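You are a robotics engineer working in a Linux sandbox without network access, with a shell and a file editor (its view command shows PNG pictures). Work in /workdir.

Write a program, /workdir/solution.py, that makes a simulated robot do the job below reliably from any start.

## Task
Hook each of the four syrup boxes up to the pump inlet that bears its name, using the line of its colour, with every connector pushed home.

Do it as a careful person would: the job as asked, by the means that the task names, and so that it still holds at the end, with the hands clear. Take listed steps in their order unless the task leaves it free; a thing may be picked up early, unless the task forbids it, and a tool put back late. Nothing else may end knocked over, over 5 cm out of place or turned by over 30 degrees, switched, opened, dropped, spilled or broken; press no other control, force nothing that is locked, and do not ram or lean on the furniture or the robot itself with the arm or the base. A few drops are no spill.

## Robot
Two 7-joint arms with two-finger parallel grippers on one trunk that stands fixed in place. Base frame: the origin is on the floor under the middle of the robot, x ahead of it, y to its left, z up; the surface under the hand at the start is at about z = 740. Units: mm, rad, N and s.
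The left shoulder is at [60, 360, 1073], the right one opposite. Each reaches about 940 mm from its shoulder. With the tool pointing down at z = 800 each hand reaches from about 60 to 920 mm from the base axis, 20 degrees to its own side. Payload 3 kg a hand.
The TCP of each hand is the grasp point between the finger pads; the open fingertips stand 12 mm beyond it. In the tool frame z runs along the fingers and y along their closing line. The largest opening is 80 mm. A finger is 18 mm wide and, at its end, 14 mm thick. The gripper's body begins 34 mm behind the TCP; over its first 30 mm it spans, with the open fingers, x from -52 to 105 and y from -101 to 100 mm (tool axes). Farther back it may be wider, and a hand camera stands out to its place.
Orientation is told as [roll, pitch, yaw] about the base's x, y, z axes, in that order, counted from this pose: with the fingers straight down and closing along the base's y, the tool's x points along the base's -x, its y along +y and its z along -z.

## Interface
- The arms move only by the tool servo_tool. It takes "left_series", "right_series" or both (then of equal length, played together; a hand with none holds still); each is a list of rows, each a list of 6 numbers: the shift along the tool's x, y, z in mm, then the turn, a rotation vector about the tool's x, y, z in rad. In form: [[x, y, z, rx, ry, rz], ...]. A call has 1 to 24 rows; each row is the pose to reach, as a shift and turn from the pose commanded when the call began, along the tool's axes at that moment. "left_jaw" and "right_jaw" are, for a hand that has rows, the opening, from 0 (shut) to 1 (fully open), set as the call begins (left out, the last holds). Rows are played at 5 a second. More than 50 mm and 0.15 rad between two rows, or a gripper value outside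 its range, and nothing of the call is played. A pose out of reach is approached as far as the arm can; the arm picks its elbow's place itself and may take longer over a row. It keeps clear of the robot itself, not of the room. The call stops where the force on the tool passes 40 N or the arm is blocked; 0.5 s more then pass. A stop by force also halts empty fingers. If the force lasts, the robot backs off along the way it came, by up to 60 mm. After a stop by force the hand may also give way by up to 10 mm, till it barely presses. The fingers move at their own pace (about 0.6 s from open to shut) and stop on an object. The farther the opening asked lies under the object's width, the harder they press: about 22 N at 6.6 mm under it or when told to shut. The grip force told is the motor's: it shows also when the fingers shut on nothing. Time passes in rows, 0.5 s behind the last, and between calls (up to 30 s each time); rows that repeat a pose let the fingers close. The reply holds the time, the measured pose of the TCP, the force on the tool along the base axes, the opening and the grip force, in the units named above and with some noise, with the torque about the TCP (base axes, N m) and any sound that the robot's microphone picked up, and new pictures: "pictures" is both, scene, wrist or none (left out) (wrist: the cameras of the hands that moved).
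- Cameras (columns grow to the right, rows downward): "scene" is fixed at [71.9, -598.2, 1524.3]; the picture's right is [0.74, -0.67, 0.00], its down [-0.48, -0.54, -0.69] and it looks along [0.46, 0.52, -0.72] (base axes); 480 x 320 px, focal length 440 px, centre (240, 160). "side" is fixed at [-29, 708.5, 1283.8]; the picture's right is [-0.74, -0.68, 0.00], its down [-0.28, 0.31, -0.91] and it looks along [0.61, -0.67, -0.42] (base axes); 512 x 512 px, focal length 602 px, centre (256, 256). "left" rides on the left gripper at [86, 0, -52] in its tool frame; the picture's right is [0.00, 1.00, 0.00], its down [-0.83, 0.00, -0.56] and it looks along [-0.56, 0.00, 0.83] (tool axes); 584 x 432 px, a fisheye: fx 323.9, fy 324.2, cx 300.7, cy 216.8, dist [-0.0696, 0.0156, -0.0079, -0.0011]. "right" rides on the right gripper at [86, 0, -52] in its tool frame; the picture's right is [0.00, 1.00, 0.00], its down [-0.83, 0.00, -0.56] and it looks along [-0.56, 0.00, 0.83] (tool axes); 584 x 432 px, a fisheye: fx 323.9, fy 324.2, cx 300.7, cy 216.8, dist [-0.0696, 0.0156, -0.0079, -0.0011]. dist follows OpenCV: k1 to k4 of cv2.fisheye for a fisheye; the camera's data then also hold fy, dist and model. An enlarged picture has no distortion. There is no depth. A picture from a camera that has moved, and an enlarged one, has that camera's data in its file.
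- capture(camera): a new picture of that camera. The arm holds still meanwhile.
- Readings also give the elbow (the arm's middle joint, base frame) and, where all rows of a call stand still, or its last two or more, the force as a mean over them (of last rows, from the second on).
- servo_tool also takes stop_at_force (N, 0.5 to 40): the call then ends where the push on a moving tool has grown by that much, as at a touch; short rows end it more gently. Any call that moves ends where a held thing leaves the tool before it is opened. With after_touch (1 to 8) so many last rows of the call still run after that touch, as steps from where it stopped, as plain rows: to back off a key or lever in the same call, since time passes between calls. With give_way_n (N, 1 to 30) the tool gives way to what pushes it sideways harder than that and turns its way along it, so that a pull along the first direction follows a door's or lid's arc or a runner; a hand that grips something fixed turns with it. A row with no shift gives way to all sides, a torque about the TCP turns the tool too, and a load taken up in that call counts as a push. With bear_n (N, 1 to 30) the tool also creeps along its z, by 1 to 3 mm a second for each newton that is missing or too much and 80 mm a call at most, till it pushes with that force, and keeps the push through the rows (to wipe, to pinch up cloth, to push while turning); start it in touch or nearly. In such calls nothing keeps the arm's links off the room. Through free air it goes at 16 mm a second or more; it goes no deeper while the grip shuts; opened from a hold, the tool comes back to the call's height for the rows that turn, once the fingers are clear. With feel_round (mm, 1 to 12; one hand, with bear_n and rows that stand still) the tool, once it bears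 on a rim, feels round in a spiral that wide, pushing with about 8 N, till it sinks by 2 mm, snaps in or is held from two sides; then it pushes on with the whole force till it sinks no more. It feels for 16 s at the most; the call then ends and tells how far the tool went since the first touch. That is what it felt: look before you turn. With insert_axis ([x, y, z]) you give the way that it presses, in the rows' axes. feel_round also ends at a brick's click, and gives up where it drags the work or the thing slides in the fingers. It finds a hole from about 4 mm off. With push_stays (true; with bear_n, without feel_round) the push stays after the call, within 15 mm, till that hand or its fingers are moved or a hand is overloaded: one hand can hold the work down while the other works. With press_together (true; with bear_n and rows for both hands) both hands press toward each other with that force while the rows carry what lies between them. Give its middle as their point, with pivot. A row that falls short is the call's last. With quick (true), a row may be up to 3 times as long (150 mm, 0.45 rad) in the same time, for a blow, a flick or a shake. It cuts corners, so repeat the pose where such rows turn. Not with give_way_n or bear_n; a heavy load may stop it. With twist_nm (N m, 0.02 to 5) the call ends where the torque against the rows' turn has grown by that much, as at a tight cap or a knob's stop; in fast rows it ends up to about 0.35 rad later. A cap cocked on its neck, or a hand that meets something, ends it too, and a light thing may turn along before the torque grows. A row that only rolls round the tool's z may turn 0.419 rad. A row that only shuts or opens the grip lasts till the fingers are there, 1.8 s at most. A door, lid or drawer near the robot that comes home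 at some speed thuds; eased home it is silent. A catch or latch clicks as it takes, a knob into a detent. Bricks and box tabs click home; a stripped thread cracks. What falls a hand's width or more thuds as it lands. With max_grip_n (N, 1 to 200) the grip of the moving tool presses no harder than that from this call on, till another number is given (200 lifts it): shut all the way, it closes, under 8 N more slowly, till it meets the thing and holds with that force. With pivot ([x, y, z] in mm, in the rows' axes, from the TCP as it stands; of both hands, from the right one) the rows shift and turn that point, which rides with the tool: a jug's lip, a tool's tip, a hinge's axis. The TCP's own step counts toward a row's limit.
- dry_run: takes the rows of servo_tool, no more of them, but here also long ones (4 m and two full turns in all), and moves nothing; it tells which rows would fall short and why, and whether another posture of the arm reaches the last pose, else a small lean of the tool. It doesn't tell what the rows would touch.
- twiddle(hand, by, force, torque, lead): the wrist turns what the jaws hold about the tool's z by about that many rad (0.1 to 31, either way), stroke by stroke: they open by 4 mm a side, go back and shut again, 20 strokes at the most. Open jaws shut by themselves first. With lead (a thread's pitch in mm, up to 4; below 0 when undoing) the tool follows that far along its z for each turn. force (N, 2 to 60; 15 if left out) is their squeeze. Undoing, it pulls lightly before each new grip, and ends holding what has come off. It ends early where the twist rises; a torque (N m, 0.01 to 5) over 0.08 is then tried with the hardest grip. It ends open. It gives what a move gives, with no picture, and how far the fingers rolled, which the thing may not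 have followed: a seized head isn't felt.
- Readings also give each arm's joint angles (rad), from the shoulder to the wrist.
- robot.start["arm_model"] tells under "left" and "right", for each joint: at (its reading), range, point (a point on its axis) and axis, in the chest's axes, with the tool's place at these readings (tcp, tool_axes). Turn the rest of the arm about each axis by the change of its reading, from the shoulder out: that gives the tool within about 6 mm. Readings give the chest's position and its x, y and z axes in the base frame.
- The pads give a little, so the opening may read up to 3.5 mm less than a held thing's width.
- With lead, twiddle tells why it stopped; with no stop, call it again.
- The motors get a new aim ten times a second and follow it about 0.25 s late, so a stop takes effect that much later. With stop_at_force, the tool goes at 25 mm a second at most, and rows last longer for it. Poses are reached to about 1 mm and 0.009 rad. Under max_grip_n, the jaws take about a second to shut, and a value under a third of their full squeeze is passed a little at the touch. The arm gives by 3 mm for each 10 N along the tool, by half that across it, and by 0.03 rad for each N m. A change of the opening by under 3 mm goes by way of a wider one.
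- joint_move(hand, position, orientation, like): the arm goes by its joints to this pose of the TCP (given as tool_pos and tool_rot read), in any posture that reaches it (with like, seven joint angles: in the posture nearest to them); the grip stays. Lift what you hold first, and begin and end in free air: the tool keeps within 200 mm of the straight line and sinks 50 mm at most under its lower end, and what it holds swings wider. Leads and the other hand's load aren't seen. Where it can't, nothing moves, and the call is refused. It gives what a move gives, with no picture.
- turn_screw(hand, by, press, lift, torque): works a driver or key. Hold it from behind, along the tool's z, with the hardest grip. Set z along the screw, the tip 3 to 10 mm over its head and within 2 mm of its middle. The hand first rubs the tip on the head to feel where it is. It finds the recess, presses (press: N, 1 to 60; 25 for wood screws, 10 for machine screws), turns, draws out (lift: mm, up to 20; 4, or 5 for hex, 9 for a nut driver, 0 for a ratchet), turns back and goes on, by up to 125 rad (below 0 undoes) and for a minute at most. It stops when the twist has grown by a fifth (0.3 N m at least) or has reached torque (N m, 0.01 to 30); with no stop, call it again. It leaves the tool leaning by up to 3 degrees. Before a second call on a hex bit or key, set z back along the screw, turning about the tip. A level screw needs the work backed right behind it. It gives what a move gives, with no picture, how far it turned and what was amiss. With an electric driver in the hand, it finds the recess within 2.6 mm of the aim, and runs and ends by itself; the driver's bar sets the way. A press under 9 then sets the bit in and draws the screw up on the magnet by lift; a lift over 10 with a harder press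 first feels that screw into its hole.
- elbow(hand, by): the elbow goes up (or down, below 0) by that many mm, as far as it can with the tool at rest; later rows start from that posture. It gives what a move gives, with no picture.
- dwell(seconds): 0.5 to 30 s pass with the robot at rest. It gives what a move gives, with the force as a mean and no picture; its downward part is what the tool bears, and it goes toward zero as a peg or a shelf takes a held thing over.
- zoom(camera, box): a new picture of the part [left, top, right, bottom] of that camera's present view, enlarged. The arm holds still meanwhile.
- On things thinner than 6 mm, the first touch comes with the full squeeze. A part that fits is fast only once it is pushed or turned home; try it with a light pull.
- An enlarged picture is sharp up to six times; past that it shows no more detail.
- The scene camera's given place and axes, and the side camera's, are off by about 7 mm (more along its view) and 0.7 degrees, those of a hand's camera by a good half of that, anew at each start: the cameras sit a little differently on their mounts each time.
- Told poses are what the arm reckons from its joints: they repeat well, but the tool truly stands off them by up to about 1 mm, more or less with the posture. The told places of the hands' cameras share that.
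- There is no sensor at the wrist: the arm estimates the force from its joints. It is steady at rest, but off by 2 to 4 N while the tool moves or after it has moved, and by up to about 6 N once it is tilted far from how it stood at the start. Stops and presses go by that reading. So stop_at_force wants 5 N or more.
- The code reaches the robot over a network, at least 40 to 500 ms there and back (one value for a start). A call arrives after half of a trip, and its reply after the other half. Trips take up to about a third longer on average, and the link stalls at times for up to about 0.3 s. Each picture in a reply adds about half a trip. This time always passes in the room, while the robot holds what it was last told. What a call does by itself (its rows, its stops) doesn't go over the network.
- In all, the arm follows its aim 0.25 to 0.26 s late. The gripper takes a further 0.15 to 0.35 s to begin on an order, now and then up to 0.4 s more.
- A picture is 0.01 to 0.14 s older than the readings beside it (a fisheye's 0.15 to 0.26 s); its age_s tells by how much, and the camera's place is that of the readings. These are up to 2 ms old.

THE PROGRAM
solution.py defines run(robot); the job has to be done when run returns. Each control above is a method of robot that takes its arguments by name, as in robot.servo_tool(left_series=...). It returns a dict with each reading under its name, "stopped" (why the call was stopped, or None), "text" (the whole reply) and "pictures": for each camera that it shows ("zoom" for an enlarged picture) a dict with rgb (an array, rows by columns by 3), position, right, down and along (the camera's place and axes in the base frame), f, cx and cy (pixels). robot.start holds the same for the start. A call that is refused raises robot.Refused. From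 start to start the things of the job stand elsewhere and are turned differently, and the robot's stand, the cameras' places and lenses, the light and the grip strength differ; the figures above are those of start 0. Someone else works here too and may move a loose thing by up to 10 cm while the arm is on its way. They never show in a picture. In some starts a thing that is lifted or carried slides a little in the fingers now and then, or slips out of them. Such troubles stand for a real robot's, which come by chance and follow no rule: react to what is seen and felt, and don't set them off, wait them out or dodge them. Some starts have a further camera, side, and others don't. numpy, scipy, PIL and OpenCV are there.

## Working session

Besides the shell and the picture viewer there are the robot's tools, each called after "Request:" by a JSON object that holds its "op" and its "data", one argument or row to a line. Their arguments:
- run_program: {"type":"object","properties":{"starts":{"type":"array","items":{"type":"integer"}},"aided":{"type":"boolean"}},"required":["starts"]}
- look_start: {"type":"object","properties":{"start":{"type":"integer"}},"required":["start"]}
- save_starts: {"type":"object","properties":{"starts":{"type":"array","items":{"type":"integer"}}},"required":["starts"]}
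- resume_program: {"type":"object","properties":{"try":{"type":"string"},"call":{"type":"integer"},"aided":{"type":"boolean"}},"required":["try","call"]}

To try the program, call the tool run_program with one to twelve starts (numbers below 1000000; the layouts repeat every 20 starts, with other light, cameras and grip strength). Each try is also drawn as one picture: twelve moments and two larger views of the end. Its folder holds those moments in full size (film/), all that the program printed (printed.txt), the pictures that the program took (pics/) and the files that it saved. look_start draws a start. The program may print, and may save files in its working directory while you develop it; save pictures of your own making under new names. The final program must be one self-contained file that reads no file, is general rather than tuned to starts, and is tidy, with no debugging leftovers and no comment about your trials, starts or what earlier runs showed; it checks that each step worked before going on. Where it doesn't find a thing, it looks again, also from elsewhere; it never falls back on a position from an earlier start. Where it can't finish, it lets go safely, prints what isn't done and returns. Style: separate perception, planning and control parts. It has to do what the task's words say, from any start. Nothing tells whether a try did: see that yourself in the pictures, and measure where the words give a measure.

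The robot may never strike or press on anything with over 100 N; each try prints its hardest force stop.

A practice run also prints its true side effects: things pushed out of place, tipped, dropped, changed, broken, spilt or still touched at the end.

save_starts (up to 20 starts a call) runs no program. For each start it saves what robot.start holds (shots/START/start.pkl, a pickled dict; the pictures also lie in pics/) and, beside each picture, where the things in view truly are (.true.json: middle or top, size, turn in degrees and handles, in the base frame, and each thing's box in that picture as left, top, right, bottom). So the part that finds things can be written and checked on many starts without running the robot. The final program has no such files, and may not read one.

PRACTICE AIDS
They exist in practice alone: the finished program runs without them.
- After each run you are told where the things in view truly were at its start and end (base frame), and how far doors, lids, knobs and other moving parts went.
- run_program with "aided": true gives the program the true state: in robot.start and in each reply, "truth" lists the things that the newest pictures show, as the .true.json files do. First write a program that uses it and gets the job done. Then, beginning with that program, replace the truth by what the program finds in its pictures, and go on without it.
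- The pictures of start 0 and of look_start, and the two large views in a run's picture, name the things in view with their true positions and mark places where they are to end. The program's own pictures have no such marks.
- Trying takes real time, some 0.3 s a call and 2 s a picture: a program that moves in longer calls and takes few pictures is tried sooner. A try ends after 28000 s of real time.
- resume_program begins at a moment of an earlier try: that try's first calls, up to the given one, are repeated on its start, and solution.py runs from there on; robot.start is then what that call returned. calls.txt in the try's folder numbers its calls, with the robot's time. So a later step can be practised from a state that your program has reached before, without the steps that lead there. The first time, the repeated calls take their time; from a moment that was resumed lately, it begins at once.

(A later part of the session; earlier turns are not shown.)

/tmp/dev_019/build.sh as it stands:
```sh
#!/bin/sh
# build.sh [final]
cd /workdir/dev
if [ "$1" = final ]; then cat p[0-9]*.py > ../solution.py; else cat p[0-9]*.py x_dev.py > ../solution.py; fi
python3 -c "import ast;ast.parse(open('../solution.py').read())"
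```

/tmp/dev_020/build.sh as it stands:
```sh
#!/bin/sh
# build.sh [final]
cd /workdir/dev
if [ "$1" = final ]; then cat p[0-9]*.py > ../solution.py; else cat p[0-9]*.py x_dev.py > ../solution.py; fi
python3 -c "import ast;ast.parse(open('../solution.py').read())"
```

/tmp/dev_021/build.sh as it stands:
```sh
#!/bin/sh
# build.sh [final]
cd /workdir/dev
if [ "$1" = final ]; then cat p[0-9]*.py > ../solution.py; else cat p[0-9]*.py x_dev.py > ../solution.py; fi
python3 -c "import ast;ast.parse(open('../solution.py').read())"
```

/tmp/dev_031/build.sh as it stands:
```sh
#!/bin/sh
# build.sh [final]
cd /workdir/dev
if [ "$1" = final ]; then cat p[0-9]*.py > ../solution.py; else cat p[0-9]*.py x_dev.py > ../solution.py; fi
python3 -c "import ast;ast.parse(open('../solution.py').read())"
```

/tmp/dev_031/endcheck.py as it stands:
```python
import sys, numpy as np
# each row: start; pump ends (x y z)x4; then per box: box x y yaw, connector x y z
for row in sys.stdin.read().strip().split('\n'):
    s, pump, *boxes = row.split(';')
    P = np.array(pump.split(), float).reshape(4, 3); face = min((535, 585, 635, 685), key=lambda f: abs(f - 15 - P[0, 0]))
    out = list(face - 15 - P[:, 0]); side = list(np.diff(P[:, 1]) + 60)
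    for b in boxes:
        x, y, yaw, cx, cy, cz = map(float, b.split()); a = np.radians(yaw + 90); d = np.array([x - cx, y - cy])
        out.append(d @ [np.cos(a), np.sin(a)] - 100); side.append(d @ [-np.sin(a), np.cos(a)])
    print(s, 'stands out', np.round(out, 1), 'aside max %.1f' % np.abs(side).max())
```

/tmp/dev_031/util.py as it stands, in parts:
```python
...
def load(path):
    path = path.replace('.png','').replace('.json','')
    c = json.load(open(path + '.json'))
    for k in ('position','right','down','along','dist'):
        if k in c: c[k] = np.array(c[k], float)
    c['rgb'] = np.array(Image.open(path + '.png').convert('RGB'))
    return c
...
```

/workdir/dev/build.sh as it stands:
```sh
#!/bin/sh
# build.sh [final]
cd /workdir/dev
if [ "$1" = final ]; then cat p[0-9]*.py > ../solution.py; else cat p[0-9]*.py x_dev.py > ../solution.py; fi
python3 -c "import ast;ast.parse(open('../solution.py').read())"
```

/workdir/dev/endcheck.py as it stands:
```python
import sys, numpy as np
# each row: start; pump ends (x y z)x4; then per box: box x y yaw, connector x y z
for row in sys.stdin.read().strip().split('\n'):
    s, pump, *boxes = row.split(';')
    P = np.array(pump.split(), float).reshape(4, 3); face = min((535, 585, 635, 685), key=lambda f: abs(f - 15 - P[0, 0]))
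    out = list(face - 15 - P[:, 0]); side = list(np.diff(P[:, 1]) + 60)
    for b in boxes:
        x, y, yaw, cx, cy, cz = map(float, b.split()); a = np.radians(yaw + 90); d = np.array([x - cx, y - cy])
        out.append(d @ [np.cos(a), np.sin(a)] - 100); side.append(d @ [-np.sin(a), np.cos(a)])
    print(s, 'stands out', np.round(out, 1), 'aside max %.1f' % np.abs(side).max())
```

Request:
{"op": "run_program", "data": {
  "starts": [161,162,163,164,165,166,167,168,171,172,177,190]
}}

```text
start 161: the program ran to its end; ended at 1330 s after 614 calls; force stops 0; side effects: none; picture: runs/033_start161/film.png
truly, at the start (base frame, mm): orange syrup line middle [262.0, 92.0, 744.0]; orange connector middle [241.0, 386.0, 751.0], turned 4.0 degrees; orange connector middle [279.0, -203.0, 751.0], turned -176.0 degrees; red syrup line middle [335.0, 9.0, 744.0]; red connector middle [332.0, 304.0, 751.0], turned 0.0 degrees; red connector middle [332.0, -287.0, 751.0], turned -180.0 degrees; brown syrup line middle [474.0, -42.0, 744.0]; brown connector middle [481.0, 253.0, 751.0], turned -4.0 degrees; brown connector middle [477.0, -338.0, 751.0], turned -178.0 degrees; green syrup line middle [456.0, 192.0, 744.0]; green connector middle [468.0, 487.0, 751.0], turned -3.0 degrees; green connector middle [439.0, -102.0, 751.0], turned 177.0 degrees; orange syrup box middle [585.0, -125.0, 835.0], turned -100.0 degrees; lime syrup box middle [610.0, 291.0, 835.0], turned -94.0 degrees; tea syrup box middle [607.0, -301.0, 835.0], turned -114.0 degrees; cola syrup box middle [600.0, 437.0, 835.0], turned -91.0 degrees
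truly, at the end (base frame, mm): orange syrup line middle [361.0, 49.0, 762.0]; orange connector middle [520.0, 173.0, 790.0], turned -90.0 degrees; orange connector middle [486.0, -109.0, 790.0], turned -100.0 degrees; red syrup line middle [386.0, 247.0, 764.0]; red connector middle [500.0, 439.0, 790.0], turned -91.0 degrees; red connector middle [520.0, 113.0, 790.0], turned -90.0 degrees; brown syrup line middle [402.0, -47.0, 763.0]; brown connector middle [520.0, 53.0, 790.0], turned -90.0 degrees; brown connector middle [516.0, -259.0, 790.0], turned -115.0 degrees; green syrup line middle [378.0, 148.0, 760.0]; green connector middle [510.0, 299.0, 790.0], turned -94.0 degrees; green connector middle [519.0, -7.0, 789.0], turned -90.0 degrees; cola syrup box middle [600.0, 437.0, 835.0], turned -91.0 degrees; tea syrup box middle [607.0, -301.0, 835.0], turned -114.0 degrees; lime syrup box middle [610.0, 291.0, 835.0], turned -94.0 degrees; orange syrup box middle [585.0, -125.0, 835.0], turned -100.0 degrees

start 162: the program ran to its end; ended at 1037 s after 435 calls; force stops 0; side effects: none; picture: runs/033_start162/film.png
truly, at the start (base frame, mm): orange syrup line middle [370.0, 41.0, 744.0]; orange connector middle [422.0, 331.0, 751.0], turned -10.0 degrees; orange connector middle [320.0, -250.0, 751.0], turned 170.0 degrees; red syrup line middle [369.0, -96.0, 746.0]; red connector middle [364.0, 199.0, 751.0], turned 0.0 degrees; red connector middle [366.0, -391.0, 751.0], turned -180.0 degrees; brown syrup line middle [446.0, -153.0, 746.0]; brown connector middle [431.0, 140.0, 751.0], turned 3.0 degrees; brown connector middle [468.0, -445.0, 751.0], turned -178.0 degrees; green syrup line middle [452.0, -109.0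, 746.0]; green connector middle [502.0, 180.0, 751.0], turned -9.0 degrees; green connector middle [409.0, -399.0, 751.0], turned 171.0 degrees; lime syrup box middle [638.0, 164.0, 835.0], turned -88.0 degrees; orange syrup box middle [616.0, -266.0, 835.0], turned -103.0 degrees; tea syrup box middle [643.0, -469.0, 835.0], turned -124.0 degrees; cola syrup box middle [640.0, 309.0, 835.0], turned -83.0 degrees
truly, at the end (base frame, mm): orange syrup line middle [408.0, -119.0, 762.0]; orange connector middle [570.0, 23.0, 790.0], turned -90.0 degrees; orange connector middle [518.0, -244.0, 790.0], turned -103.0 degrees; red syrup line middle [422.0, 116.0, 762.0]; red connector middle [540.0, 297.0, 790.0], turned -81.0 degrees; red connector middle [570.0, -37.0, 790.0], turned -90.0 degrees; brown syrup line middle [447.0, -197.0, 762.0]; brown connector middle [570.0, -97.0, 790.0], turned -90.0 degrees; brown connector middle [560.0, -413.0, 789.0], turned -124.0 degrees; green syrup line middle [428.0, -15.0, 759.0]; green connector middle [538.0, 161.0, 790.0], turned -88.0 degrees; green connector middle [570.0, -157.0, 790.0], turned -90.0 degrees; cola syrup box middle [640.0, 309.0, 835.0], turned -83.0 degrees; orange syrup box middle [616.0, -266.0, 835.0], turned -103.0 degrees; tea syrup box middle [643.0, -469.0, 835.0], turned -124.0 degrees; lime syrup box middle [638.0, 164.0, 835.0], turned -88.0 degrees
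Trying again: the connector didn't click home.

start 163: the program ran to its end; ended at 1197 s after 488 calls; force stops 0; side effects: none; picture: runs/033_start163/film.png
truly, at the start (base frame, mm): orange syrup line middle [376.0, 7.0, 744.0]; orange connector middle [364.0, 302.0, 751.0], turned 2.0 degrees; orange connector middle [384.0, -288.0, 751.0], turned -178.0 degrees; red syrup line middle [412.0, 179.0, 744.0]; red connector middle [392.0, 473.0, 751.0], turned 3.0 degrees; red connector middle [427.0, -116.0, 751.0], turned -177.0 degrees; brown syrup line middle [452.0, 49.0, 744.0]; brown connector middle [463.0, 344.0, 751.0], turned -3.0 degrees; brown connector middle [437.0, -246.0, 751.0], turned 177.0 degrees; green syrup line middle [514.0, -4.0, 744.0]; green connector middle [512.0, 291.0, 751.0], turned 0.0 degrees; green connector middle [511.0, -299.0, 751.0], turned 180.0 degrees; orange syrup box middle [680.0, -116.0, 835.0], turned -91.0 degrees; tea syrup box middle [659.0, -292.0, 835.0], turned -97.0 degrees; lime syrup box middle [680.0, 295.0, 835.0], turned -99.0 degrees; cola syrup box middle [700.0, 459.0, 835.0], turned -84.0 degrees
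truly, at the end (base frame, mm): orange syrup line middle [470.0, 27.0, 767.0]; orange connector middle [620.0, 173.0, 790.0], turned -90.0 degrees; orange connector middle [580.0, -115.0, 790.0], turned -91.0 degrees; red syrup line middle [502.0, 226.0, 772.0]; red connector middle [600.0, 448.0, 790.0], turned -83.0 degrees; red connector middle [620.0, 113.0, 790.0], turned -90.0 degrees; brown syrup line middle [485.0, -57.0, 763.0]; brown connector middle [620.0, 53.0, 790.0], turned -91.0 degrees; brown connector middle [560.0, -279.0, 790.0], turned -97.0 degrees; green syrup line middle [470.0, 154.0, 757.0]; green connector middle [581.0, 311.0, 789.0], turned -99.0 degrees; green connector middle [620.0, -7.0, 790.0], turned -90.0 degrees; tea syrup box middle [659.0, -292.0, 835.0], turned -97.0 degrees; lime syrup box middle [680.0, 295.0, 835.0], turned -99.0 degrees; cola syrup box middle [700.0, 459.0, 835.0], turned -84.0 degrees; orange syrup box middle [680.0, -116.0, 835.0], turned -91.0 degrees
Trying again: the right hand lost its hold.

start 164: the program ran to its end; ended at 1115 s after 491 calls; force stops 0; side effects: none; picture: runs/033_start164/film.png
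truly, at the start (base frame, mm): orange syrup line middle [259.0, -60.0, 744.0]; orange connector middle [232.0, 227.0, 751.0], turned -10.0 degrees; orange connector middle [343.0, -339.0, 751.0], turned -169.0 degrees; red syrup line middle [297.0, 56.0, 744.0]; red connector middle [253.0, 347.0, 751.0], turned 4.0 degrees; red connector middle [286.0, -232.0, 751.0], turned 163.0 degrees; brown syrup line middle [413.0, 120.0, 744.0]; brown connector middle [396.0, 413.0, 751.0], turned 2.0 degrees; brown connector middle [361.0, -162.0, 751.0], turned 151.0 degrees; green syrup line middle [382.0, 48.0, 745.0]; green connector middle [362.0, 310.0, 751.0], turned -31.0 degrees; green connector middle [449.0, -218.0, 751.0], turned 172.0 degrees; cola syrup box middle [544.0, 386.0, 835.0], turned -91.0 degrees; lime syrup box middle [609.0, 246.0, 835.0], turned -94.0 degrees; orange syrup box middle [611.0, -175.0, 835.0], turned -86.0 degrees; tea syrup box middle [546.0, -310.0, 835.0], turned -88.0 degrees
truly, at the end (base frame, mm): orange syrup line middle [380.0, -44.0, 763.0]; orange connector middle [520.0, 123.0, 790.0], turned -90.0 degrees; orange connector middle [511.0, -182.0, 790.0], turned -87.0 degrees; red syrup line middle [366.0, 183.0, 764.0]; red connector middle [444.0, 387.0, 790.0], turned -91.0 degrees; red connector middle [519.0, 63.0, 789.0], turned -90.0 degrees; brown syrup line middle [384.0, -96.0, 765.0]; brown connector middle [520.0, 3.0, 790.0], turned -90.0 degrees; brown connector middle [446.0, -313.0, 790.0], turned 90.0 degrees; green syrup line middle [378.0, 101.0, 761.0]; green connector middle [509.0, 252.0, 790.0], turned -93.0 degrees; green connector middle [520.0, -57.0, 790.0], turned -90.0 degrees; cola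 syrup box middle [544.0, 386.0, 835.0], turned -91.0 degrees; tea syrup box middle [546.0, -310.0, 835.0], turned -88.0 degrees; lime syrup box middle [609.0, 246.0, 835.0], turned -94.0 degrees; orange syrup box middle [611.0, -175.0, 835.0], turned -86.0 degrees

start 165: the program ran to its end; ended at 1249 s after 544 calls; force stops 0; side effects: none; picture: runs/033_start165/film.png
truly, at the start (base frame, mm): orange syrup line middle [366.0, 36.0, 744.0]; orange connector middle [370.0, 331.0, 751.0], turned -1.0 degrees; orange connector middle [356.0, -259.0, 751.0], turned 179.0 degrees; red syrup line middle [461.0, 163.0, 744.0]; red connector middle [531.0, 448.0, 751.0], turned -16.0 degrees; red connector middle [411.0, -128.0, 751.0], turned 168.0 degrees; brown syrup line middle [502.0, -92.0, 744.0]; brown connector middle [492.0, 201.0, 751.0], turned 4.0 degrees; brown connector middle [507.0, -386.0, 751.0], turned -178.0 degrees; green syrup line middle [556.0, 60.0, 744.0]; green connector middle [564.0, 354.0, 751.0], turned -8.0 degrees; green connector middle [575.0, -234.0, 751.0], turned -174.0 degrees; lime syrup box middle [660.0, 261.0, 835.0], turned -82.0 degrees; cola syrup box middle [685.0, 424.0, 835.0], turned -75.0 degrees; orange syrup box middle [715.0, -192.0, 835.0], turned -85.0 degrees; tea syrup box middle [720.0, -332.0, 835.0], turned -90.0 degrees
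truly, at the end (base frame, mm): orange syrup line middle [493.0, -45.0, 770.0]; orange connector middle [620.0, 123.0, 790.0], turned -90.0 degrees; orange connector middle [616.0, -200.0, 790.0], turned -86.0 degrees; red syrup line middle [493.0, 174.0, 769.0]; red connector middle [588.0, 398.0, 790.0], turned -75.0 degrees; red connector middle [620.0, 63.0, 790.0], turned -89.0 degrees; brown syrup line middle [514.0, -118.0, 762.0]; brown connector middle [620.0, 3.0, 790.0], turned -90.0 degrees; brown connector middle [619.0, -332.0, 789.0], turned -91.0 degrees; green syrup line middle [498.0, 73.0, 757.0]; green connector middle [560.0, 246.0, 790.0], turned -82.0 degrees; green connector middle [620.0, -57.0, 790.0], turned -90.0 degrees; cola syrup box middle [685.0, 424.0, 835.0], turned -75.0 degrees; lime syrup box middle [660.0, 261.0, 835.0], turned -82.0 degrees; tea syrup box middle [720.0, -332.0, 835.0], turned -90.0 degrees; orange syrup box middle [716.0, -192.0, 835.0], turned -85.0 degrees
Trying again: the connector didn't click home.
Trying again: the left hand lost its hold.

start 166: the program ran to its end; ended at 1106 s after 479 calls; force stops 0; side effects: none; picture: runs/033_start166/film.png
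truly, at the start (base frame, mm): orange syrup line middle [377.0, -41.0, 744.0]; orange connector middle [335.0, 251.0, 751.0], turned 8.0 degrees; orange connector middle [416.0, -334.0, 751.0], turned -172.0 degrees; red syrup line middle [395.0, 120.0, 745.0]; red connector middle [394.0, 415.0, 751.0], turned 0.0 degrees; red connector middle [385.0, -176.0, 754.0], turned 178.0 degrees; brown syrup line middle [435.0, 40.0, 745.0]; brown connector middle [458.0, 335.0, 751.0], turned -5.0 degrees; brown connector middle [418.0, -254.0, 756.0], turned 178.0 degrees; green syrup line middle [521.0, 41.0, 744.0]; green connector middle [544.0, 335.0, 751.0], turned -5.0 degrees; green connector middle [493.0, -253.0, 751.0], turned 175.0 degrees; orange syrup box middle [690.0, -176.0, 835.0], turned -74.0 degrees; lime syrup box middle [690.0, 230.0, 835.0], turned -94.0 degrees; tea syrup box middle [698.0, -380.0, 835.0], turned -122.0 degrees; cola syrup box middle [694.0, 430.0, 835.0], turned -62.0 degrees
truly, at the end (base frame, mm): orange syrup line middle [477.0, -49.0, 765.0]; orange connector middle [620.0, 123.0, 790.0], turned -90.0 degrees; orange connector middle [593.0, -205.0, 790.0], turned -72.0 degrees; red syrup line middle [477.0, 200.0, 761.0]; red connector middle [605.0, 383.0, 790.0], turned -62.0 degrees; red connector middle [620.0, 63.0, 790.0], turned -90.0 degrees; brown syrup line middle [483.0, -138.0, 762.0]; brown connector middle [620.0, 3.0, 790.0], turned -90.0 degrees; brown connector middle [613.0, -327.0, 790.0], turned -122.0 degrees; green syrup line middle [470.0, 94.0, 758.0]; green connector middle [590.0, 237.0, 790.0], turned -94.0 degrees; green connector middle [620.0, -57.0, 790.0], turned -90.0 degrees; tea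 syrup box middle [698.0, -380.0, 835.0], turned -122.0 degrees; cola syrup box middle [694.0, 430.0, 835.0], turned -62.0 degrees; lime syrup box middle [690.0, 230.0, 835.0], turned -94.0 degrees; orange syrup box middle [690.0, -176.0, 835.0], turned -74.0 degrees

start 167: the program ran to its end; ended at 1062 s after 499 calls; force stops 0; side effects: none; picture: runs/033_start167/film.png
truly, at the start (base frame, mm): orange syrup line middle [358.0, 10.0, 744.0]; orange connector middle [332.0, 304.0, 751.0], turned 5.0 degrees; orange connector middle [380.0, -284.0, 751.0], turned -175.0 degrees; red syrup line middle [420.0, 93.0, 744.0]; red connector middle [407.0, 388.0, 751.0], turned 2.0 degrees; red connector middle [429.0, -202.0, 751.0], turned -178.0 degrees; brown syrup line middle [461.0, 113.0, 744.0]; brown connector middle [448.0, 409.0, 751.0], turned 4.0 degrees; brown connector middle [460.0, -182.0, 751.0], turned -180.0 degrees; green syrup line middle [506.0, -6.0, 744.0]; green connector middle [545.0, 286.0, 751.0], turned -8.0 degrees; green connector middle [463.0, -298.0, 751.0], turned 172.0 degrees; orange syrup box middle [668.0, -118.0, 835.0], turned -94.0 degrees; tea syrup box middle [695.0, -273.0, 835.0], turned -98.0 degrees; lime syrup box middle [680.0, 299.0, 835.0], turned -95.0 degrees; cola syrup box middle [702.0, 451.0, 835.0], turned -90.0 degrees
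truly, at the end (base frame, mm): orange syrup line middle [464.0, 33.0, 764.0]; orange connector middle [620.0, 173.0, 790.0], turned -90.0 degrees; orange connector middle [569.0, -111.0, 790.0], turned -94.0 degrees; red syrup line middle [489.0, 251.0, 761.0]; red connector middle [601.0, 451.0, 789.0], turned -90.0 degrees; red connector middle [620.0, 113.0, 790.0], turned -90.0 degrees; brown syrup line middle [509.0, -38.0, 765.0]; brown connector middle [620.0, 53.0, 790.0], turned -90.0 degrees; brown connector middle [595.0, -260.0, 790.0], turned -98.0 degrees; green syrup line middle [507.0, 88.0, 767.0]; green connector middle [580.0, 307.0, 790.0], turned -98.0 degrees; green connector middle [620.0, -7.0, 790.0], turned -90.0 degrees; lime syrup box middle [680.0, 299.0, 835.0], turned -95.0 degrees; cola syrup box middle [702.0, 451.0, 835.0], turned -90.0 degrees; tea syrup box middle [695.0, -273.0, 835.0], turned -98.0 degrees; orange syrup box middle [669.0, -118.0, 835.0], turned -94.0 degrees

start 168: the program ran to its end; ended at 951 s after 444 calls; force stops 0; side effects: none; picture: runs/033_start168/film.png
truly, at the start (base frame, mm): orange syrup line middle [463.0, -157.0, 746.0]; orange connector middle [425.0, 129.0, 751.0], turned 21.0 degrees; orange connector middle [451.0, -451.0, 751.0], turned 177.0 degrees; red syrup line middle [390.0, -69.0, 744.0]; red connector middle [403.0, 226.0, 751.0], turned -3.0 degrees; red connector middle [372.0, -363.0, 751.0], turned 177.0 degrees; brown syrup line middle [485.0, 23.0, 746.0]; brown connector middle [456.0, 314.0, 751.0], turned 15.0 degrees; brown connector middle [532.0, -265.0, 751.0], turned -163.0 degrees; green syrup line middle [578.0, -71.0, 744.0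]; green connector middle [560.0, 224.0, 751.0], turned 3.0 degrees; green connector middle [592.0, -366.0, 751.0], turned -177.0 degrees; orange syrup box middle [678.0, -234.0, 835.0], turned -92.0 degrees; tea syrup box middle [719.0, -380.0, 835.0], turned -87.0 degrees; lime syrup box middle [679.0, 186.0, 835.0], turned -90.0 degrees; cola syrup box middle [715.0, 354.0, 835.0], turned -89.0 degrees
truly, at the end (base frame, mm): orange syrup line middle [487.0, -104.0, 760.0]; orange connector middle [620.0, 73.0, 790.0], turned -90.0 degrees; orange connector middle [578.0, -231.0, 790.0], turned -92.0 degrees; red syrup line middle [487.0, 176.0, 760.0]; red connector middle [615.0, 352.0, 790.0], turned -89.0 degrees; red connector middle [620.0, 13.0, 790.0], turned -90.0 degrees; brown syrup line middle [488.0, -207.0, 760.0]; brown connector middle [620.0, -47.0, 790.0], turned -90.0 degrees; brown connector middle [619.0, -384.0, 790.0], turned -87.0 degrees; green syrup line middle [517.0, 33.0, 758.0]; green connector middle [579.0, 185.0, 790.0], turned -90.0 degrees; green connector middle [620.0, -107.0, 790.0], turned -90.0 degrees; cola syrup box middle [715.0, 354.0, 835.0], turned -89.0 degrees; tea syrup box middle [719.0, -380.0, 835.0], turned -87.0 degrees; orange syrup box middle [679.0, -234.0, 835.0], turned -92.0 degrees; lime syrup box middle [679.0, 186.0, 835.0], turned -90.0 degrees

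start 171: the program ran to its end; ended at 1300 s after 507 calls; force stops 0; side effects: none; picture: runs/033_start171/film.png
truly, at the start (base frame, mm): orange syrup line middle [324.0, -9.0, 744.0]; orange connector middle [316.0, 286.0, 751.0], turned 1.0 degrees; orange connector middle [328.0, -304.0, 751.0], turned -179.0 degrees; red syrup line middle [423.0, 128.0, 744.0]; red connector middle [444.0, 422.0, 751.0], turned -5.0 degrees; red connector middle [398.0, -166.0, 751.0], turned 176.0 degrees; brown syrup line middle [473.0, 123.0, 744.0]; brown connector middle [502.0, 417.0, 751.0], turned -6.0 degrees; brown connector middle [440.0, -170.0, 751.0], turned 174.0 degrees; green syrup line middle [502.0, -45.0, 744.0]; green connector middle [527.0, 249.0, 751.0], turned -5.0 degrees; green connector middle [473.0, -338.0, 751.0], turned 175.0 degrees; orange syrup box middle [670.0, -192.0, 835.0], turned -90.0 degrees; lime syrup box middle [670.0, 258.0, 835.0], turned -90.0 degrees; cola syrup box middle [653.0, 395.0, 835.0], turned -82.0 degrees; tea syrup box middle [660.0, -331.0, 835.0], turned -93.0 degrees
truly, at the end (base frame, mm): orange syrup line middle [433.0, -31.0, 763.0]; orange connector middle [569.0, 123.0, 790.0], turned -90.0 degrees; orange connector middle [570.0, -192.0, 790.0], turned -90.0 degrees; red syrup line middle [441.0, 180.0, 763.0]; red connector middle [554.0, 381.0, 790.0], turned -82.0 degrees; red connector middle [570.0, 63.0, 790.0], turned -90.0 degrees; brown syrup line middle [452.0, -117.0, 763.0]; brown connector middle [570.0, 3.0, 790.0], turned -90.0 degrees; brown connector middle [560.0, -325.0, 790.0], turned -94.0 degrees; green syrup line middle [439.0, 82.0, 758.0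]; green connector middle [570.0, 258.0, 790.0], turned -90.0 degrees; green connector middle [570.0, -57.0, 790.0], turned -90.0 degrees; cola syrup box middle [653.0, 395.0, 835.0], turned -82.0 degrees; tea syrup box middle [660.0, -331.0, 835.0], turned -93.0 degrees; lime syrup box middle [670.0, 258.0, 835.0], turned -90.0 degrees; orange syrup box middle [670.0, -192.0, 835.0], turned -90.0 degrees
Trying again: the brown connector is not where it was.
Trying again: the connector didn't click home.
Trying again: the brown connector is not where it was.

start 172: the program ran to its end; ended at 1162 s after 568 calls; force stops 1, the hardest at 40 N; side effects: none; picture: runs/033_start172/film.png
truly, at the start (base frame, mm): orange syrup line middle [265.0, -138.0, 744.0]; orange connector middle [238.0, 155.0, 751.0], turned 5.0 degrees; orange connector middle [288.0, -433.0, 751.0], turned -175.0 degrees; red syrup line middle [329.0, -44.0, 744.0]; red connector middle [332.0, 251.0, 751.0], turned -1.0 degrees; red connector middle [323.0, -339.0, 751.0], turned 179.0 degrees; brown syrup line middle [390.0, -140.0, 745.0]; brown connector middle [407.0, 155.0, 755.0], turned -5.0 degrees; brown connector middle [377.0, -435.0, 751.0], turned 178.0 degrees; green syrup line middle [424.0, -27.0, 744.0]; green connector middle [381.0, 265.0, 751.0], turned 8.0 degrees; green connector middle [462.0, -320.0, 751.0], turned -172.0 degrees; lime syrup box middle [609.0, 154.0, 835.0], turned -86.0 degrees; cola syrup box middle [574.0, 325.0, 835.0], turned -62.0 degrees; orange syrup box middle [603.0, -281.0, 835.0], turned -98.0 degrees; tea syrup box middle [613.0, -434.0, 835.0], turned -88.0 degrees
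truly, at the end (base frame, mm): orange syrup line middle [371.0, -113.0, 763.0]; orange connector middle [520.0, 23.0, 790.0], turned -90.0 degrees; orange connector middle [505.0, -268.0, 790.0], turned -98.0 degrees; red syrup line middle [368.0, 89.0, 760.0]; red connector middle [486.0, 278.0, 789.0], turned -62.0 degrees; red connector middle [520.0, -37.0, 790.0], turned -90.0 degrees; brown syrup line middle [385.0, -265.0, 761.0]; brown connector middle [520.0, -97.0, 790.0], turned -90.0 degrees; brown connector middle [513.0, -437.0, 790.0], turned -88.0 degrees; green syrup line middle [377.0, -4.0, 759.0]; green connector middle [509.0, 147.0, 790.0], turned -86.0 degrees; green connector middle [520.0, -157.0, 790.0], turned -89.0 degrees; cola syrup box middle [574.0, 325.0, 835.0], turned -62.0 degrees; tea syrup box middle [613.0, -434.0, 835.0], turned -88.0 degrees; orange syrup box middle [604.0, -281.0, 835.0], turned -98.0 degrees; lime syrup box middle [609.0, 154.0, 835.0], turned -86.0 degrees
Trying again: the right hand was held up on its way.
Trying again: the right hand fell short.

start 177: the program ran to its end; ended at 1439 s after 654 calls; force stops 0; side effects: none; picture: runs/033_start177/film.png
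truly, at the start (base frame, mm): orange syrup line middle [268.0, 107.0, 744.0]; orange connector middle [253.0, 402.0, 751.0], turned 3.0 degrees; orange connector middle [280.0, -188.0, 751.0], turned -177.0 degrees; red syrup line middle [338.0, -19.0, 744.0]; red connector middle [330.0, 276.0, 751.0], turned 1.0 degrees; red connector middle [342.0, -314.0, 751.0], turned -179.0 degrees; brown syrup line middle [376.0, 62.0, 744.0]; brown connector middle [366.0, 357.0, 751.0], turned 2.0 degrees; brown connector middle [382.0, -233.0, 751.0], turned -178.0 degrees; green syrup line middle [485.0, 143.0, 744.0]; green connector middle [483.0, 435.0, 751.0], turned -9.0 degrees; green connector middle [487.0, -151.0, 751.0], turned 180.0 degrees; lime syrup box middle [584.0, 293.0, 837.0], turned -102.0 degrees; orange syrup box middle [604.0, -126.0, 835.0], turned -89.0 degrees; tea syrup box middle [555.0, -275.0, 835.0], turned -91.0 degrees; cola syrup box middle [610.0, 475.0, 835.0], turned -76.0 degrees
truly, at the end (base frame, mm): orange syrup line middle [384.0, 18.0, 767.0]; orange connector middle [520.0, 173.0, 790.0], turned -90.0 degrees; orange connector middle [504.0, -127.0, 790.0], turned -89.0 degrees; red syrup line middle [399.0, 235.0, 766.0]; red connector middle [513.0, 451.0, 790.0], turned 104.0 degrees; red connector middle [520.0, 113.0, 790.0], turned -90.0 degrees; brown syrup line middle [392.0, -48.0, 763.0]; brown connector middle [520.0, 53.0, 790.0], turned -90.0 degrees; brown connector middle [455.0, -273.0, 790.0], turned -92.0 degrees; green syrup line middle [396.0, 121.0, 760.0]; green connector middle [484.0, 310.0, 789.0], turned -101.0 degrees; green connector middle [520.0, -7.0, 790.0], turned -90.0 degrees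; tea syrup box middle [555.0, -275.0, 835.0], turned -91.0 degrees; lime syrup box middle [583.0, 291.0, 835.0], turned -101.0 degrees; cola syrup box middle [610.0, 475.0, 835.0], turned -76.0 degrees; orange syrup box middle [604.0, -126.0, 835.0], turned -89.0 degrees
Trying again: the left hand was held up on its way.

start 190: the program ran to its end; ended at 1104 s after 480 calls; force stops 0; side effects: none; picture: runs/033_start190/film.png
truly, at the start (base frame, mm): orange syrup line middle [260.0, -77.0, 744.0]; orange connector middle [254.0, 218.0, 751.0], turned 1.0 degrees; orange connector middle [262.0, -372.0, 751.0], turned -179.0 degrees; red syrup line middle [286.0, 118.0, 744.0]; red connector middle [260.0, 411.0, 751.0], turned 5.0 degrees; red connector middle [309.0, -177.0, 751.0], turned -175.0 degrees; brown syrup line middle [449.0, 135.0, 744.0]; brown connector middle [421.0, 429.0, 751.0], turned 5.0 degrees; brown connector middle [472.0, -159.0, 751.0], turned -175.0 degrees; green syrup line middle [390.0, 77.0, 744.0]; green connector middle [377.0, 372.0, 751.0], turned 2.0 degrees; green connector middle [399.0, -218.0, 751.0], turned -178.0 degrees; lime syrup box middle [612.0, 254.0, 835.0], turned -81.0 degrees; cola syrup box middle [596.0, 433.0, 835.0], turned -72.0 degrees; orange syrup box middle [597.0, -172.0, 835.0], turned -86.0 degrees; tea syrup box middle [602.0, -332.0, 835.0], turned -84.0 degrees
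truly, at the end (base frame, mm): orange syrup line middle [378.0, -50.0, 762.0]; orange connector middle [520.0, 123.0, 790.0], turned -90.0 degrees; orange connector middle [497.0, -179.0, 790.0], turned -84.0 degrees; red syrup line middle [406.0, 175.0, 765.0]; red connector middle [501.0, 402.0, 790.0], turned -72.0 degrees; red connector middle [520.0, 63.0, 790.0], turned -90.0 degrees; brown syrup line middle [413.0, -124.0, 766.0]; brown connector middle [520.0, 3.0, 790.0], turned -90.0 degrees; brown connector middle [505.0, -343.0, 790.0], turned 96.0 degrees; green syrup line middle [378.0, 86.0, 758.0]; green connector middle [513.0, 239.0, 790.0], turned -82.0 degrees; green connector middle [520.0, -57.0, 790.0], turned -90.0 degrees; cola syrup box middle [596.0, 433.0, 835.0], turned -72.0 degrees; tea syrup box middle [604.0, -332.0, 835.0], turned -84.0 degrees; lime syrup box middle [612.0, 254.0, 835.0], turned -81.0 degrees; orange syrup box middle [598.0, -172.0, 835.0], turned -86.0 degrees
```

```bash
cd /workdir/dev; python3 endcheck.py <<'EOF'
161;520 173 790 520 113 790 520 53 790 519 -7 789;585 -125 -100 486 -109 790;600 437 -91 500 439 790;607 -301 -114 516 -259 790;610 291 -94 510 299 790
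162;570 23 790 570 -37 790 570 -97 790 570 -157 790;616 -266 -103 518 -244 790;640 309 -83 540 297 790;643 -469 -124 560 -413 789;638 164 -88 538 161 790
163;620 173 790 620 113 790 620 53 790 620 -7 790;680 -116 -91 580 -115 790;700 459 -84 600 448 790;659 -292 -97 560 -279 790;680 295 -99 581 311 789
164;520 123 790 519 63 789 520 3 790 520 -57 790;611 -175 -86 511 -182 790;544 386 -91 444 387 790;546 -310 -88 446 -313 790;609 246 -94 509 252 790
165;620 123 790 620 63 790 620 3 790 620 -57 790;716 -192 -85 616 -200 790;685 424 -75 588 398 790;720 -332 -90 619 -332 789;660 261 -82 560 246 790
166;620 123 790 620 63 790 620 3 790 620 -57 790;690 -176 -74 593 -205 790;694 430 -62 605 383 790;698 -380 -122 613 -327 790;690 230 -94 590 237 790
167;620 173 790 620 113 790 620 53 790 620 -7 790;669 -118 -94 569 -111 790;702 451 -90 601 451 789;695 -273 -98 595 -260 790;680 299 -95 580 307 790
168;620 73 790 620 13 790 620 -47 790 620 -107 790;679 -234 -92 578 -231 790;715 354 -89 615 352 790;719 -380 -87 619 -384 790;679 186 -90 579 185 790
171;569 123 790 570 63 790 570 3 790 570 -57 790;670 -192 -90 570 -192 790;653 395 -82 554 381 790;660 -331 -93 560 -325 790;670 258 -90 570 258 790
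172;520 23 790 520 -37 790 520 -97 790 520 -157 790;604 -281 -98 505 -268 790;574 325 -62 486 278 789;613 -434 -88 513 -437 790;609 154 -86 509 147 790
177;520 173 790 520 113 790 520 53 790 520 -7 790;604 -126 -89 504 -127 790;610 475 -76 513 451 790;555 -275 -91 455 -273 790;583 291 -101 484 310 789
190;520 123 790 520 63 790 520 3 790 520 -57 790;598 -172 -86 497 -179 790;596 433 -72 501 402 790;604 -332 -84 505 -343 790;612 254 -81 513 239 790
EOF
cd ../runs/033_start172; ls; head -5 calls.txt; grep -n -i "stop\|force" calls.txt | head; cat printed.txt; ls film; ls pics | tr '\n' ' ' | cut -c1-1500
```

```text
161 stands out [0.  0.  0.  1.  0.3 0.  0.2 0.3] aside max 1.4
162 stands out [0.  0.  0.  0.  0.4 0.7 0.1 0. ] aside max 0.6
163 stands out [ 0.   0.   0.   0.   0.   0.6 -0.2  0.3] aside max 0.8
164 stands out [0.  1.  0.  0.  0.2 0.  0.  0.2] aside max 1.0
165 stands out [0.  0.  0.  0.  0.3 0.4 1.  1.1] aside max 0.9
166 stands out [0.  0.  0.  0.  1.2 0.6 0.2 0.2] aside max 1.1
167 stands out [0.  0.  0.  0.  0.2 1.  0.8 0.3] aside max 1.0
168 stands out [0.  0.  0.  0.  1.  0.  0.1 0. ] aside max 1.2
171 stands out [ 1.   0.   0.   0.   0.  -0.   0.2  0. ] aside max 0.8
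172 stands out [ 0.   0.   0.   0.  -0.2 -0.2  0.   0.2] aside max 0.9
177 stands out [ 0.   0.   0.   0.   0.  -0.1  0.   0.8] aside max 0.7
190 stands out [ 0.   0.   0.   0.   1.2 -0.1 -0.4  0.1] aside max 0.7
calls.txt
film
film.png
pics
printed.txt
solution.py
1 2.3 s joint_move
2 4.5 s servo_tool
3 5.5 s joint_move
4 6.9 s servo_tool
5 8.9 s servo_tool
Trying again: the right hand was held up on its way.
Trying again: the right hand fell short.
00_0s.png
01_39s.png
02_84s.png
03_120s.png
04_171s.png
05_283s.png
06_394s.png
07_545s.png
08_752s.png
09_882s.png
10_1039s.png
11_1162s.png
000_left.json 000_left.png 000_right.json 000_right.png 000_scene.json 000_scene.png 000_side.json 000_side.png 007_left.json 007_left.png 010_left.json 010_left.png 012_left.json 012_left.png 015_left.json 015_left.png 023_right.json 023_right.png 025_right.json 025_right.png 028_right.json 028_right.png 030_right.json 030_right.png 041_left.json 041_left.png 042_right.json 042_right.png 049_zoom.json 049_zoom.png 054_zoom.json 054_zoom.png 068_zoom.json 068_zoom.png 092_left.json 092_left.png 093_right.json 093_right.png 099_zoom.json 099_zoom.png 104_zoom.json 104_zoom.png 116_zoom.json 116_zoom.png 136_left.json 136_left.png 137_right.json 137_right.png 141_zoom.json 141_zoom.png 145_zoom.json 145_zoom.png 157_zoom.json 157_zoom.png 175_left.json 175_left.png 176_right.json 176_right.png 181_zoom.json 181_zoom.png 186_zoom.json 186_zoom.png 205_left.json 205_left.png 206_right.json 206_right.png 211_zoom.json 211_zoom.png 216_zoom.json 216_zoom.png 229_zoom.json 229_zoom.png 249_left.json 249_left.png 250_right.json 250_right.png 255_zoom.json 255_zoom.png 259_zoom.json 259_zoom.png 270_zoom.json 270_zoom.png 290_left.json 290_left.png 291_right.json 291_right.png 296_zoom.json 296_zoom.png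 300_zoom.json 300_zoom.png 310_zoom.json 310_zoom.png 328_left.json 328_left.png 329_right.json 329_right.png 332_zoom.json 332_zoom.png 337_zoom.json 337_zoom.png 353_left.json 353_left.png 354_right.json 354_right.png 357_zoom.json 357_zoom.png 361_zoom.json 361_zoom.png 377_left.jso
```

View /workdir/runs/033_start172/film.png

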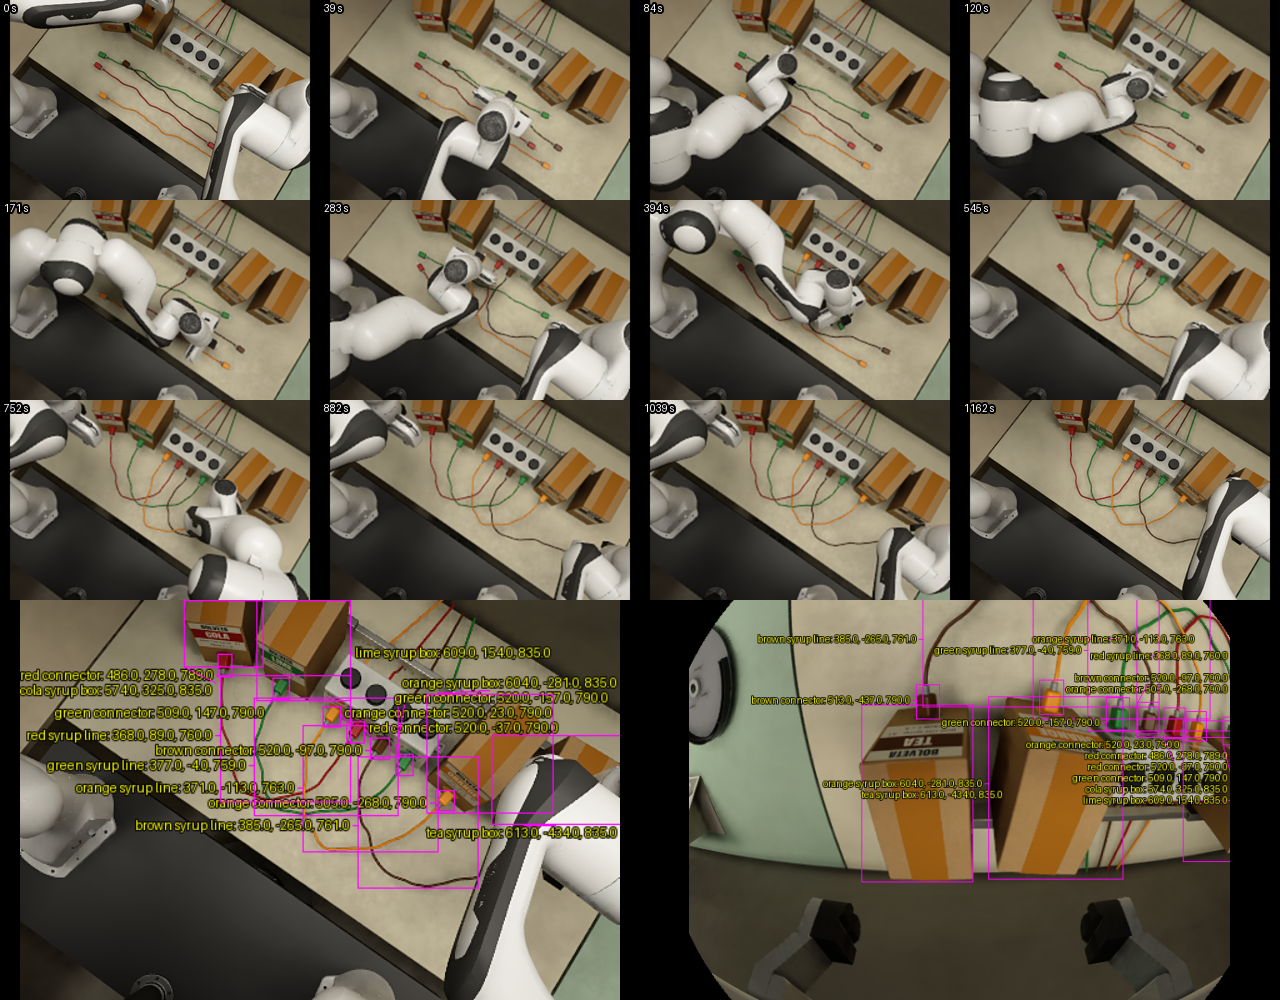

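```bash
cd /workdir/runs/033_start172; python3 - <<'EOF'
import glob,json,numpy as np
calls=[l.split() for l in open('calls.txt')]
pics={int(f.split('/')[-1][:3]):f for f in glob.glob('pics/*.json') if '000_' not in f}
line=''
for n,t,_,k in calls:
    n=int(n)
    if n<372 or n>520: continue
    s=f'{n}:{k[:3]}@{float(t):.0f}'
    if n in pics:
        d=json.load(open(pics[n])); s+=str(np.round(d['position']).astype(int).tolist()).replace(' ','')+('\n' if 'right' in pics[n] or 'zoom' in pics[n] else '')
    line+=s+' '
print(line)
EOF
```

```text
372:ser@797 373:ser@798 374:dry@799 375:ser@807 376:zoo@807 377:ser@810[259,235,1191] 378:ser@811[259,-366,1190]
 379:ser@814 380:ser@818 381:ser@820[304,-385,1061]
 382:ser@821 383:ser@824 384:ser@825 385:ser@827[247,-397,927]
 386:dry@827 387:ser@834 388:dry@834 389:ser@837 390:joi@840 391:ser@842 392:joi@844 393:ser@845 394:cap@845 395:cap@845 396:dry@847 397:ser@849 398:zoo@849 399:dry@850 400:ser@851 401:ser@858[259,235,1191] 402:zoo@858[260,-366,1190]
 403:ser@861 404:ser@862 405:ser@864 406:ser@865 407:dry@866[378,-250,1060]
 408:ser@869 409:ser@871 410:ser@872 411:dry@872[297,-211,850]
 412:ser@882 413:dry@882 414:ser@885 415:joi@886 416:ser@888 417:cap@888 418:cap@888 419:dry@889 420:ser@892 421:zoo@892 422:dry@892 423:ser@893[339,-243,877]
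 424:ser@900 425:zoo@900 426:ser@903 427:ser@904 428:ser@905 429:ser@907 430:ser@908 431:dry@909 432:ser@913 433:ser@915 434:ser@917 435:dry@917 436:ser@926 437:dry@926 438:ser@929 439:joi@930 440:ser@932 441:cap@932 442:cap@932[258,235,1190] 443:dry@934[260,-366,1190]
 444:ser@936 445:zoo@936 446:dry@936[386,-470,1060]
 447:ser@938 448:ser@944 449:zoo@944 450:ser@948[301,-483,901]
 451:ser@948 452:ser@950 453:ser@952 454:dry@952 455:ser@957 456:ser@959 457:ser@961 458:dry@961 459:ser@970 460:dry@970 461:ser@973 462:joi@975 463:ser@976 464:cap@976 465:cap@976 466:dry@977[258,235,1191] 467:ser@981[260,-366,1191]
 468:zoo@981 469:dry@981 470:ser@983[388,-489,1060]
 471:ser@987 472:dry@987 473:ser@991 474:dry@991[302,-504,901]
 475:ser@994 476:joi@997 477:ser@998 478:cap@998 479:cap@998 480:dry@1000 481:ser@1002 482:zoo@1002 483:dry@1002 484:ser@1004 485:ser@1012 486:zoo@1012 487:ser@1015 488:ser@1016 489:ser@1018 490:ser@1019 491:dry@1020[258,235,1191] 492:ser@1026[260,-366,1191]
 493:ser@1028 494:ser@1029 495:dry@1030[406,-461,1060]
 496:ser@1039 497:dry@1039 498:ser@1042 499:joi@1044[334,-509,901]
 500:ser@1045 501:cap@1045 502:cap@1045 503:dry@1046 504:ser@1049 505:zoo@1049 506:dry@1049 507:ser@1051 508:ser@1060 509:zoo@1060 510:ser@1063 511:ser@1064 512:ser@1065 513:ser@1066 514:ser@1068[258,234,1191] 515:ser@1069[260,-367,1189]
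 516:ser@1071 517:dry@1071 518:ser@1080 519:zoo@1080[358,-495,1061]
 520:ser@1083 
```

```bash
cd /workdir; cat > solution.py <<'EOF'
def run(robot):
    print(robot.start["text"][:1500])
    for camera in ("scene", "side", "right"):
        try:
            robot.capture(camera=camera)
        except robot.Refused as e:
            print(camera, e)
EOF
```

```text
(no output)
```

Request:
{"op": "resume_program", "data": {
  "try": "033_start172",
  "call": 471
}}

```text
start 172: the program ran to its end; ended at 988 s after 3 calls; force stops 1, the hardest at 40 N; side effects: none; picture: runs/034_start172/film.png
truly, at the start (base frame, mm): orange syrup line middle [265.0, -138.0, 744.0]; orange connector middle [238.0, 155.0, 751.0], turned 5.0 degrees; orange connector middle [288.0, -433.0, 751.0], turned -175.0 degrees; red syrup line middle [329.0, -44.0, 744.0]; red connector middle [332.0, 251.0, 751.0], turned -1.0 degrees; red connector middle [323.0, -339.0, 751.0], turned 179.0 degrees; brown syrup line middle [390.0, -140.0, 745.0]; brown connector middle [407.0, 155.0, 755.0], turned -5.0 degrees; brown connector middle [377.0, -435.0, 751.0], turned 178.0 degrees; green syrup line middle [424.0, -27.0, 744.0]; green connector middle [381.0, 265.0, 751.0], turned 8.0 degrees; green connector middle [462.0, -320.0, 751.0], turned -172.0 degrees; lime syrup box middle [609.0, 154.0, 835.0], turned -86.0 degrees; cola syrup box middle [574.0, 325.0, 835.0], turned -62.0 degrees; orange syrup box middle [603.0, -281.0, 835.0], turned -98.0 degrees; tea syrup box middle [613.0, -434.0, 835.0], turned -88.0 degrees
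truly, at the end (base frame, mm): orange syrup line middle [371.0, -112.0, 764.0]; orange connector middle [520.0, 23.0, 790.0], turned -90.0 degrees; orange connector middle [505.0, -268.0, 790.0], turned -98.0 degrees; red syrup line middle [368.0, 89.0, 760.0]; red connector middle [486.0, 278.0, 789.0], turned -62.0 degrees; red connector middle [520.0, -37.0, 790.0], turned -90.0 degrees; brown syrup line middle [340.0, -237.0, 752.0]; brown connector middle [520.0, -97.0, 790.0], turned -90.0 degrees; brown connector middle [358.0, -495.0, 751.0], turned -158.0 degrees; green syrup line middle [377.0, -4.0, 759.0]; green connector middle [509.0, 147.0, 790.0], turned -86.0 degrees; green connector middle [520.0, -157.0, 790.0], turned -89.0 degrees; tea syrup box middle [613.0, -434.0, 835.0], turned -88.0 degrees; orange syrup box middle [604.0, -281.0, 835.0], turned -98.0 degrees; cola syrup box middle [574.0, 325.0, 835.0], turned -62.0 degrees; lime syrup box middle [609.0, 154.0, 835.0], turned -86.0 degrees
time: 987.1
left_tool_pos: [337.3, 233.6, 1127.0]
left_tool_rot: [0.0, 0.14, -0.005]
left_contact_force: [-1.0, -0.9, 0.3]
left_torque: [0.12, -0.08, 0.05]
left_grip_width: 79.9
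left_grasp_force: 0.1
left_joint angles: [0.098, -0.749, 0.236, 2.557, 0.195, 1.459, 0.22]
left_elbow: [-97.1, 356.1, 1359.0]
right_tool_pos: [348.7, -467.0, 910.5]
right_tool_rot: [0.002, -0.333, -1.185]
right_contact_force: [-2.2, 2.7, 3.6]
right_torque: [-0.29, -0.43, 0.16]
right_grip_width: 79.6
right_grasp_force: 0.1
right_joint angles: [0.321, -0.625, -0.794, 3.03, -1.213, 0.709, 1.778]
right_elbow: [-52.2, -459.0, 1362.9]
right hand out of reach, approached as far as the arm can: row 3 (row 3: the arm would meet the robot's body; short by 37.0 mm and 0.0 rad)
right joints allow a turn about the tool's z of: [0.175, 0.0]
chest position: [-0.2, 0.1, 1072.9]
chest axes: [[1.0, 0.0, 0.0], [0.0, 1.0, 0.0], [0.0, 0.0, 1.0]]
stops so far: 1, the hardest at 40 N
```

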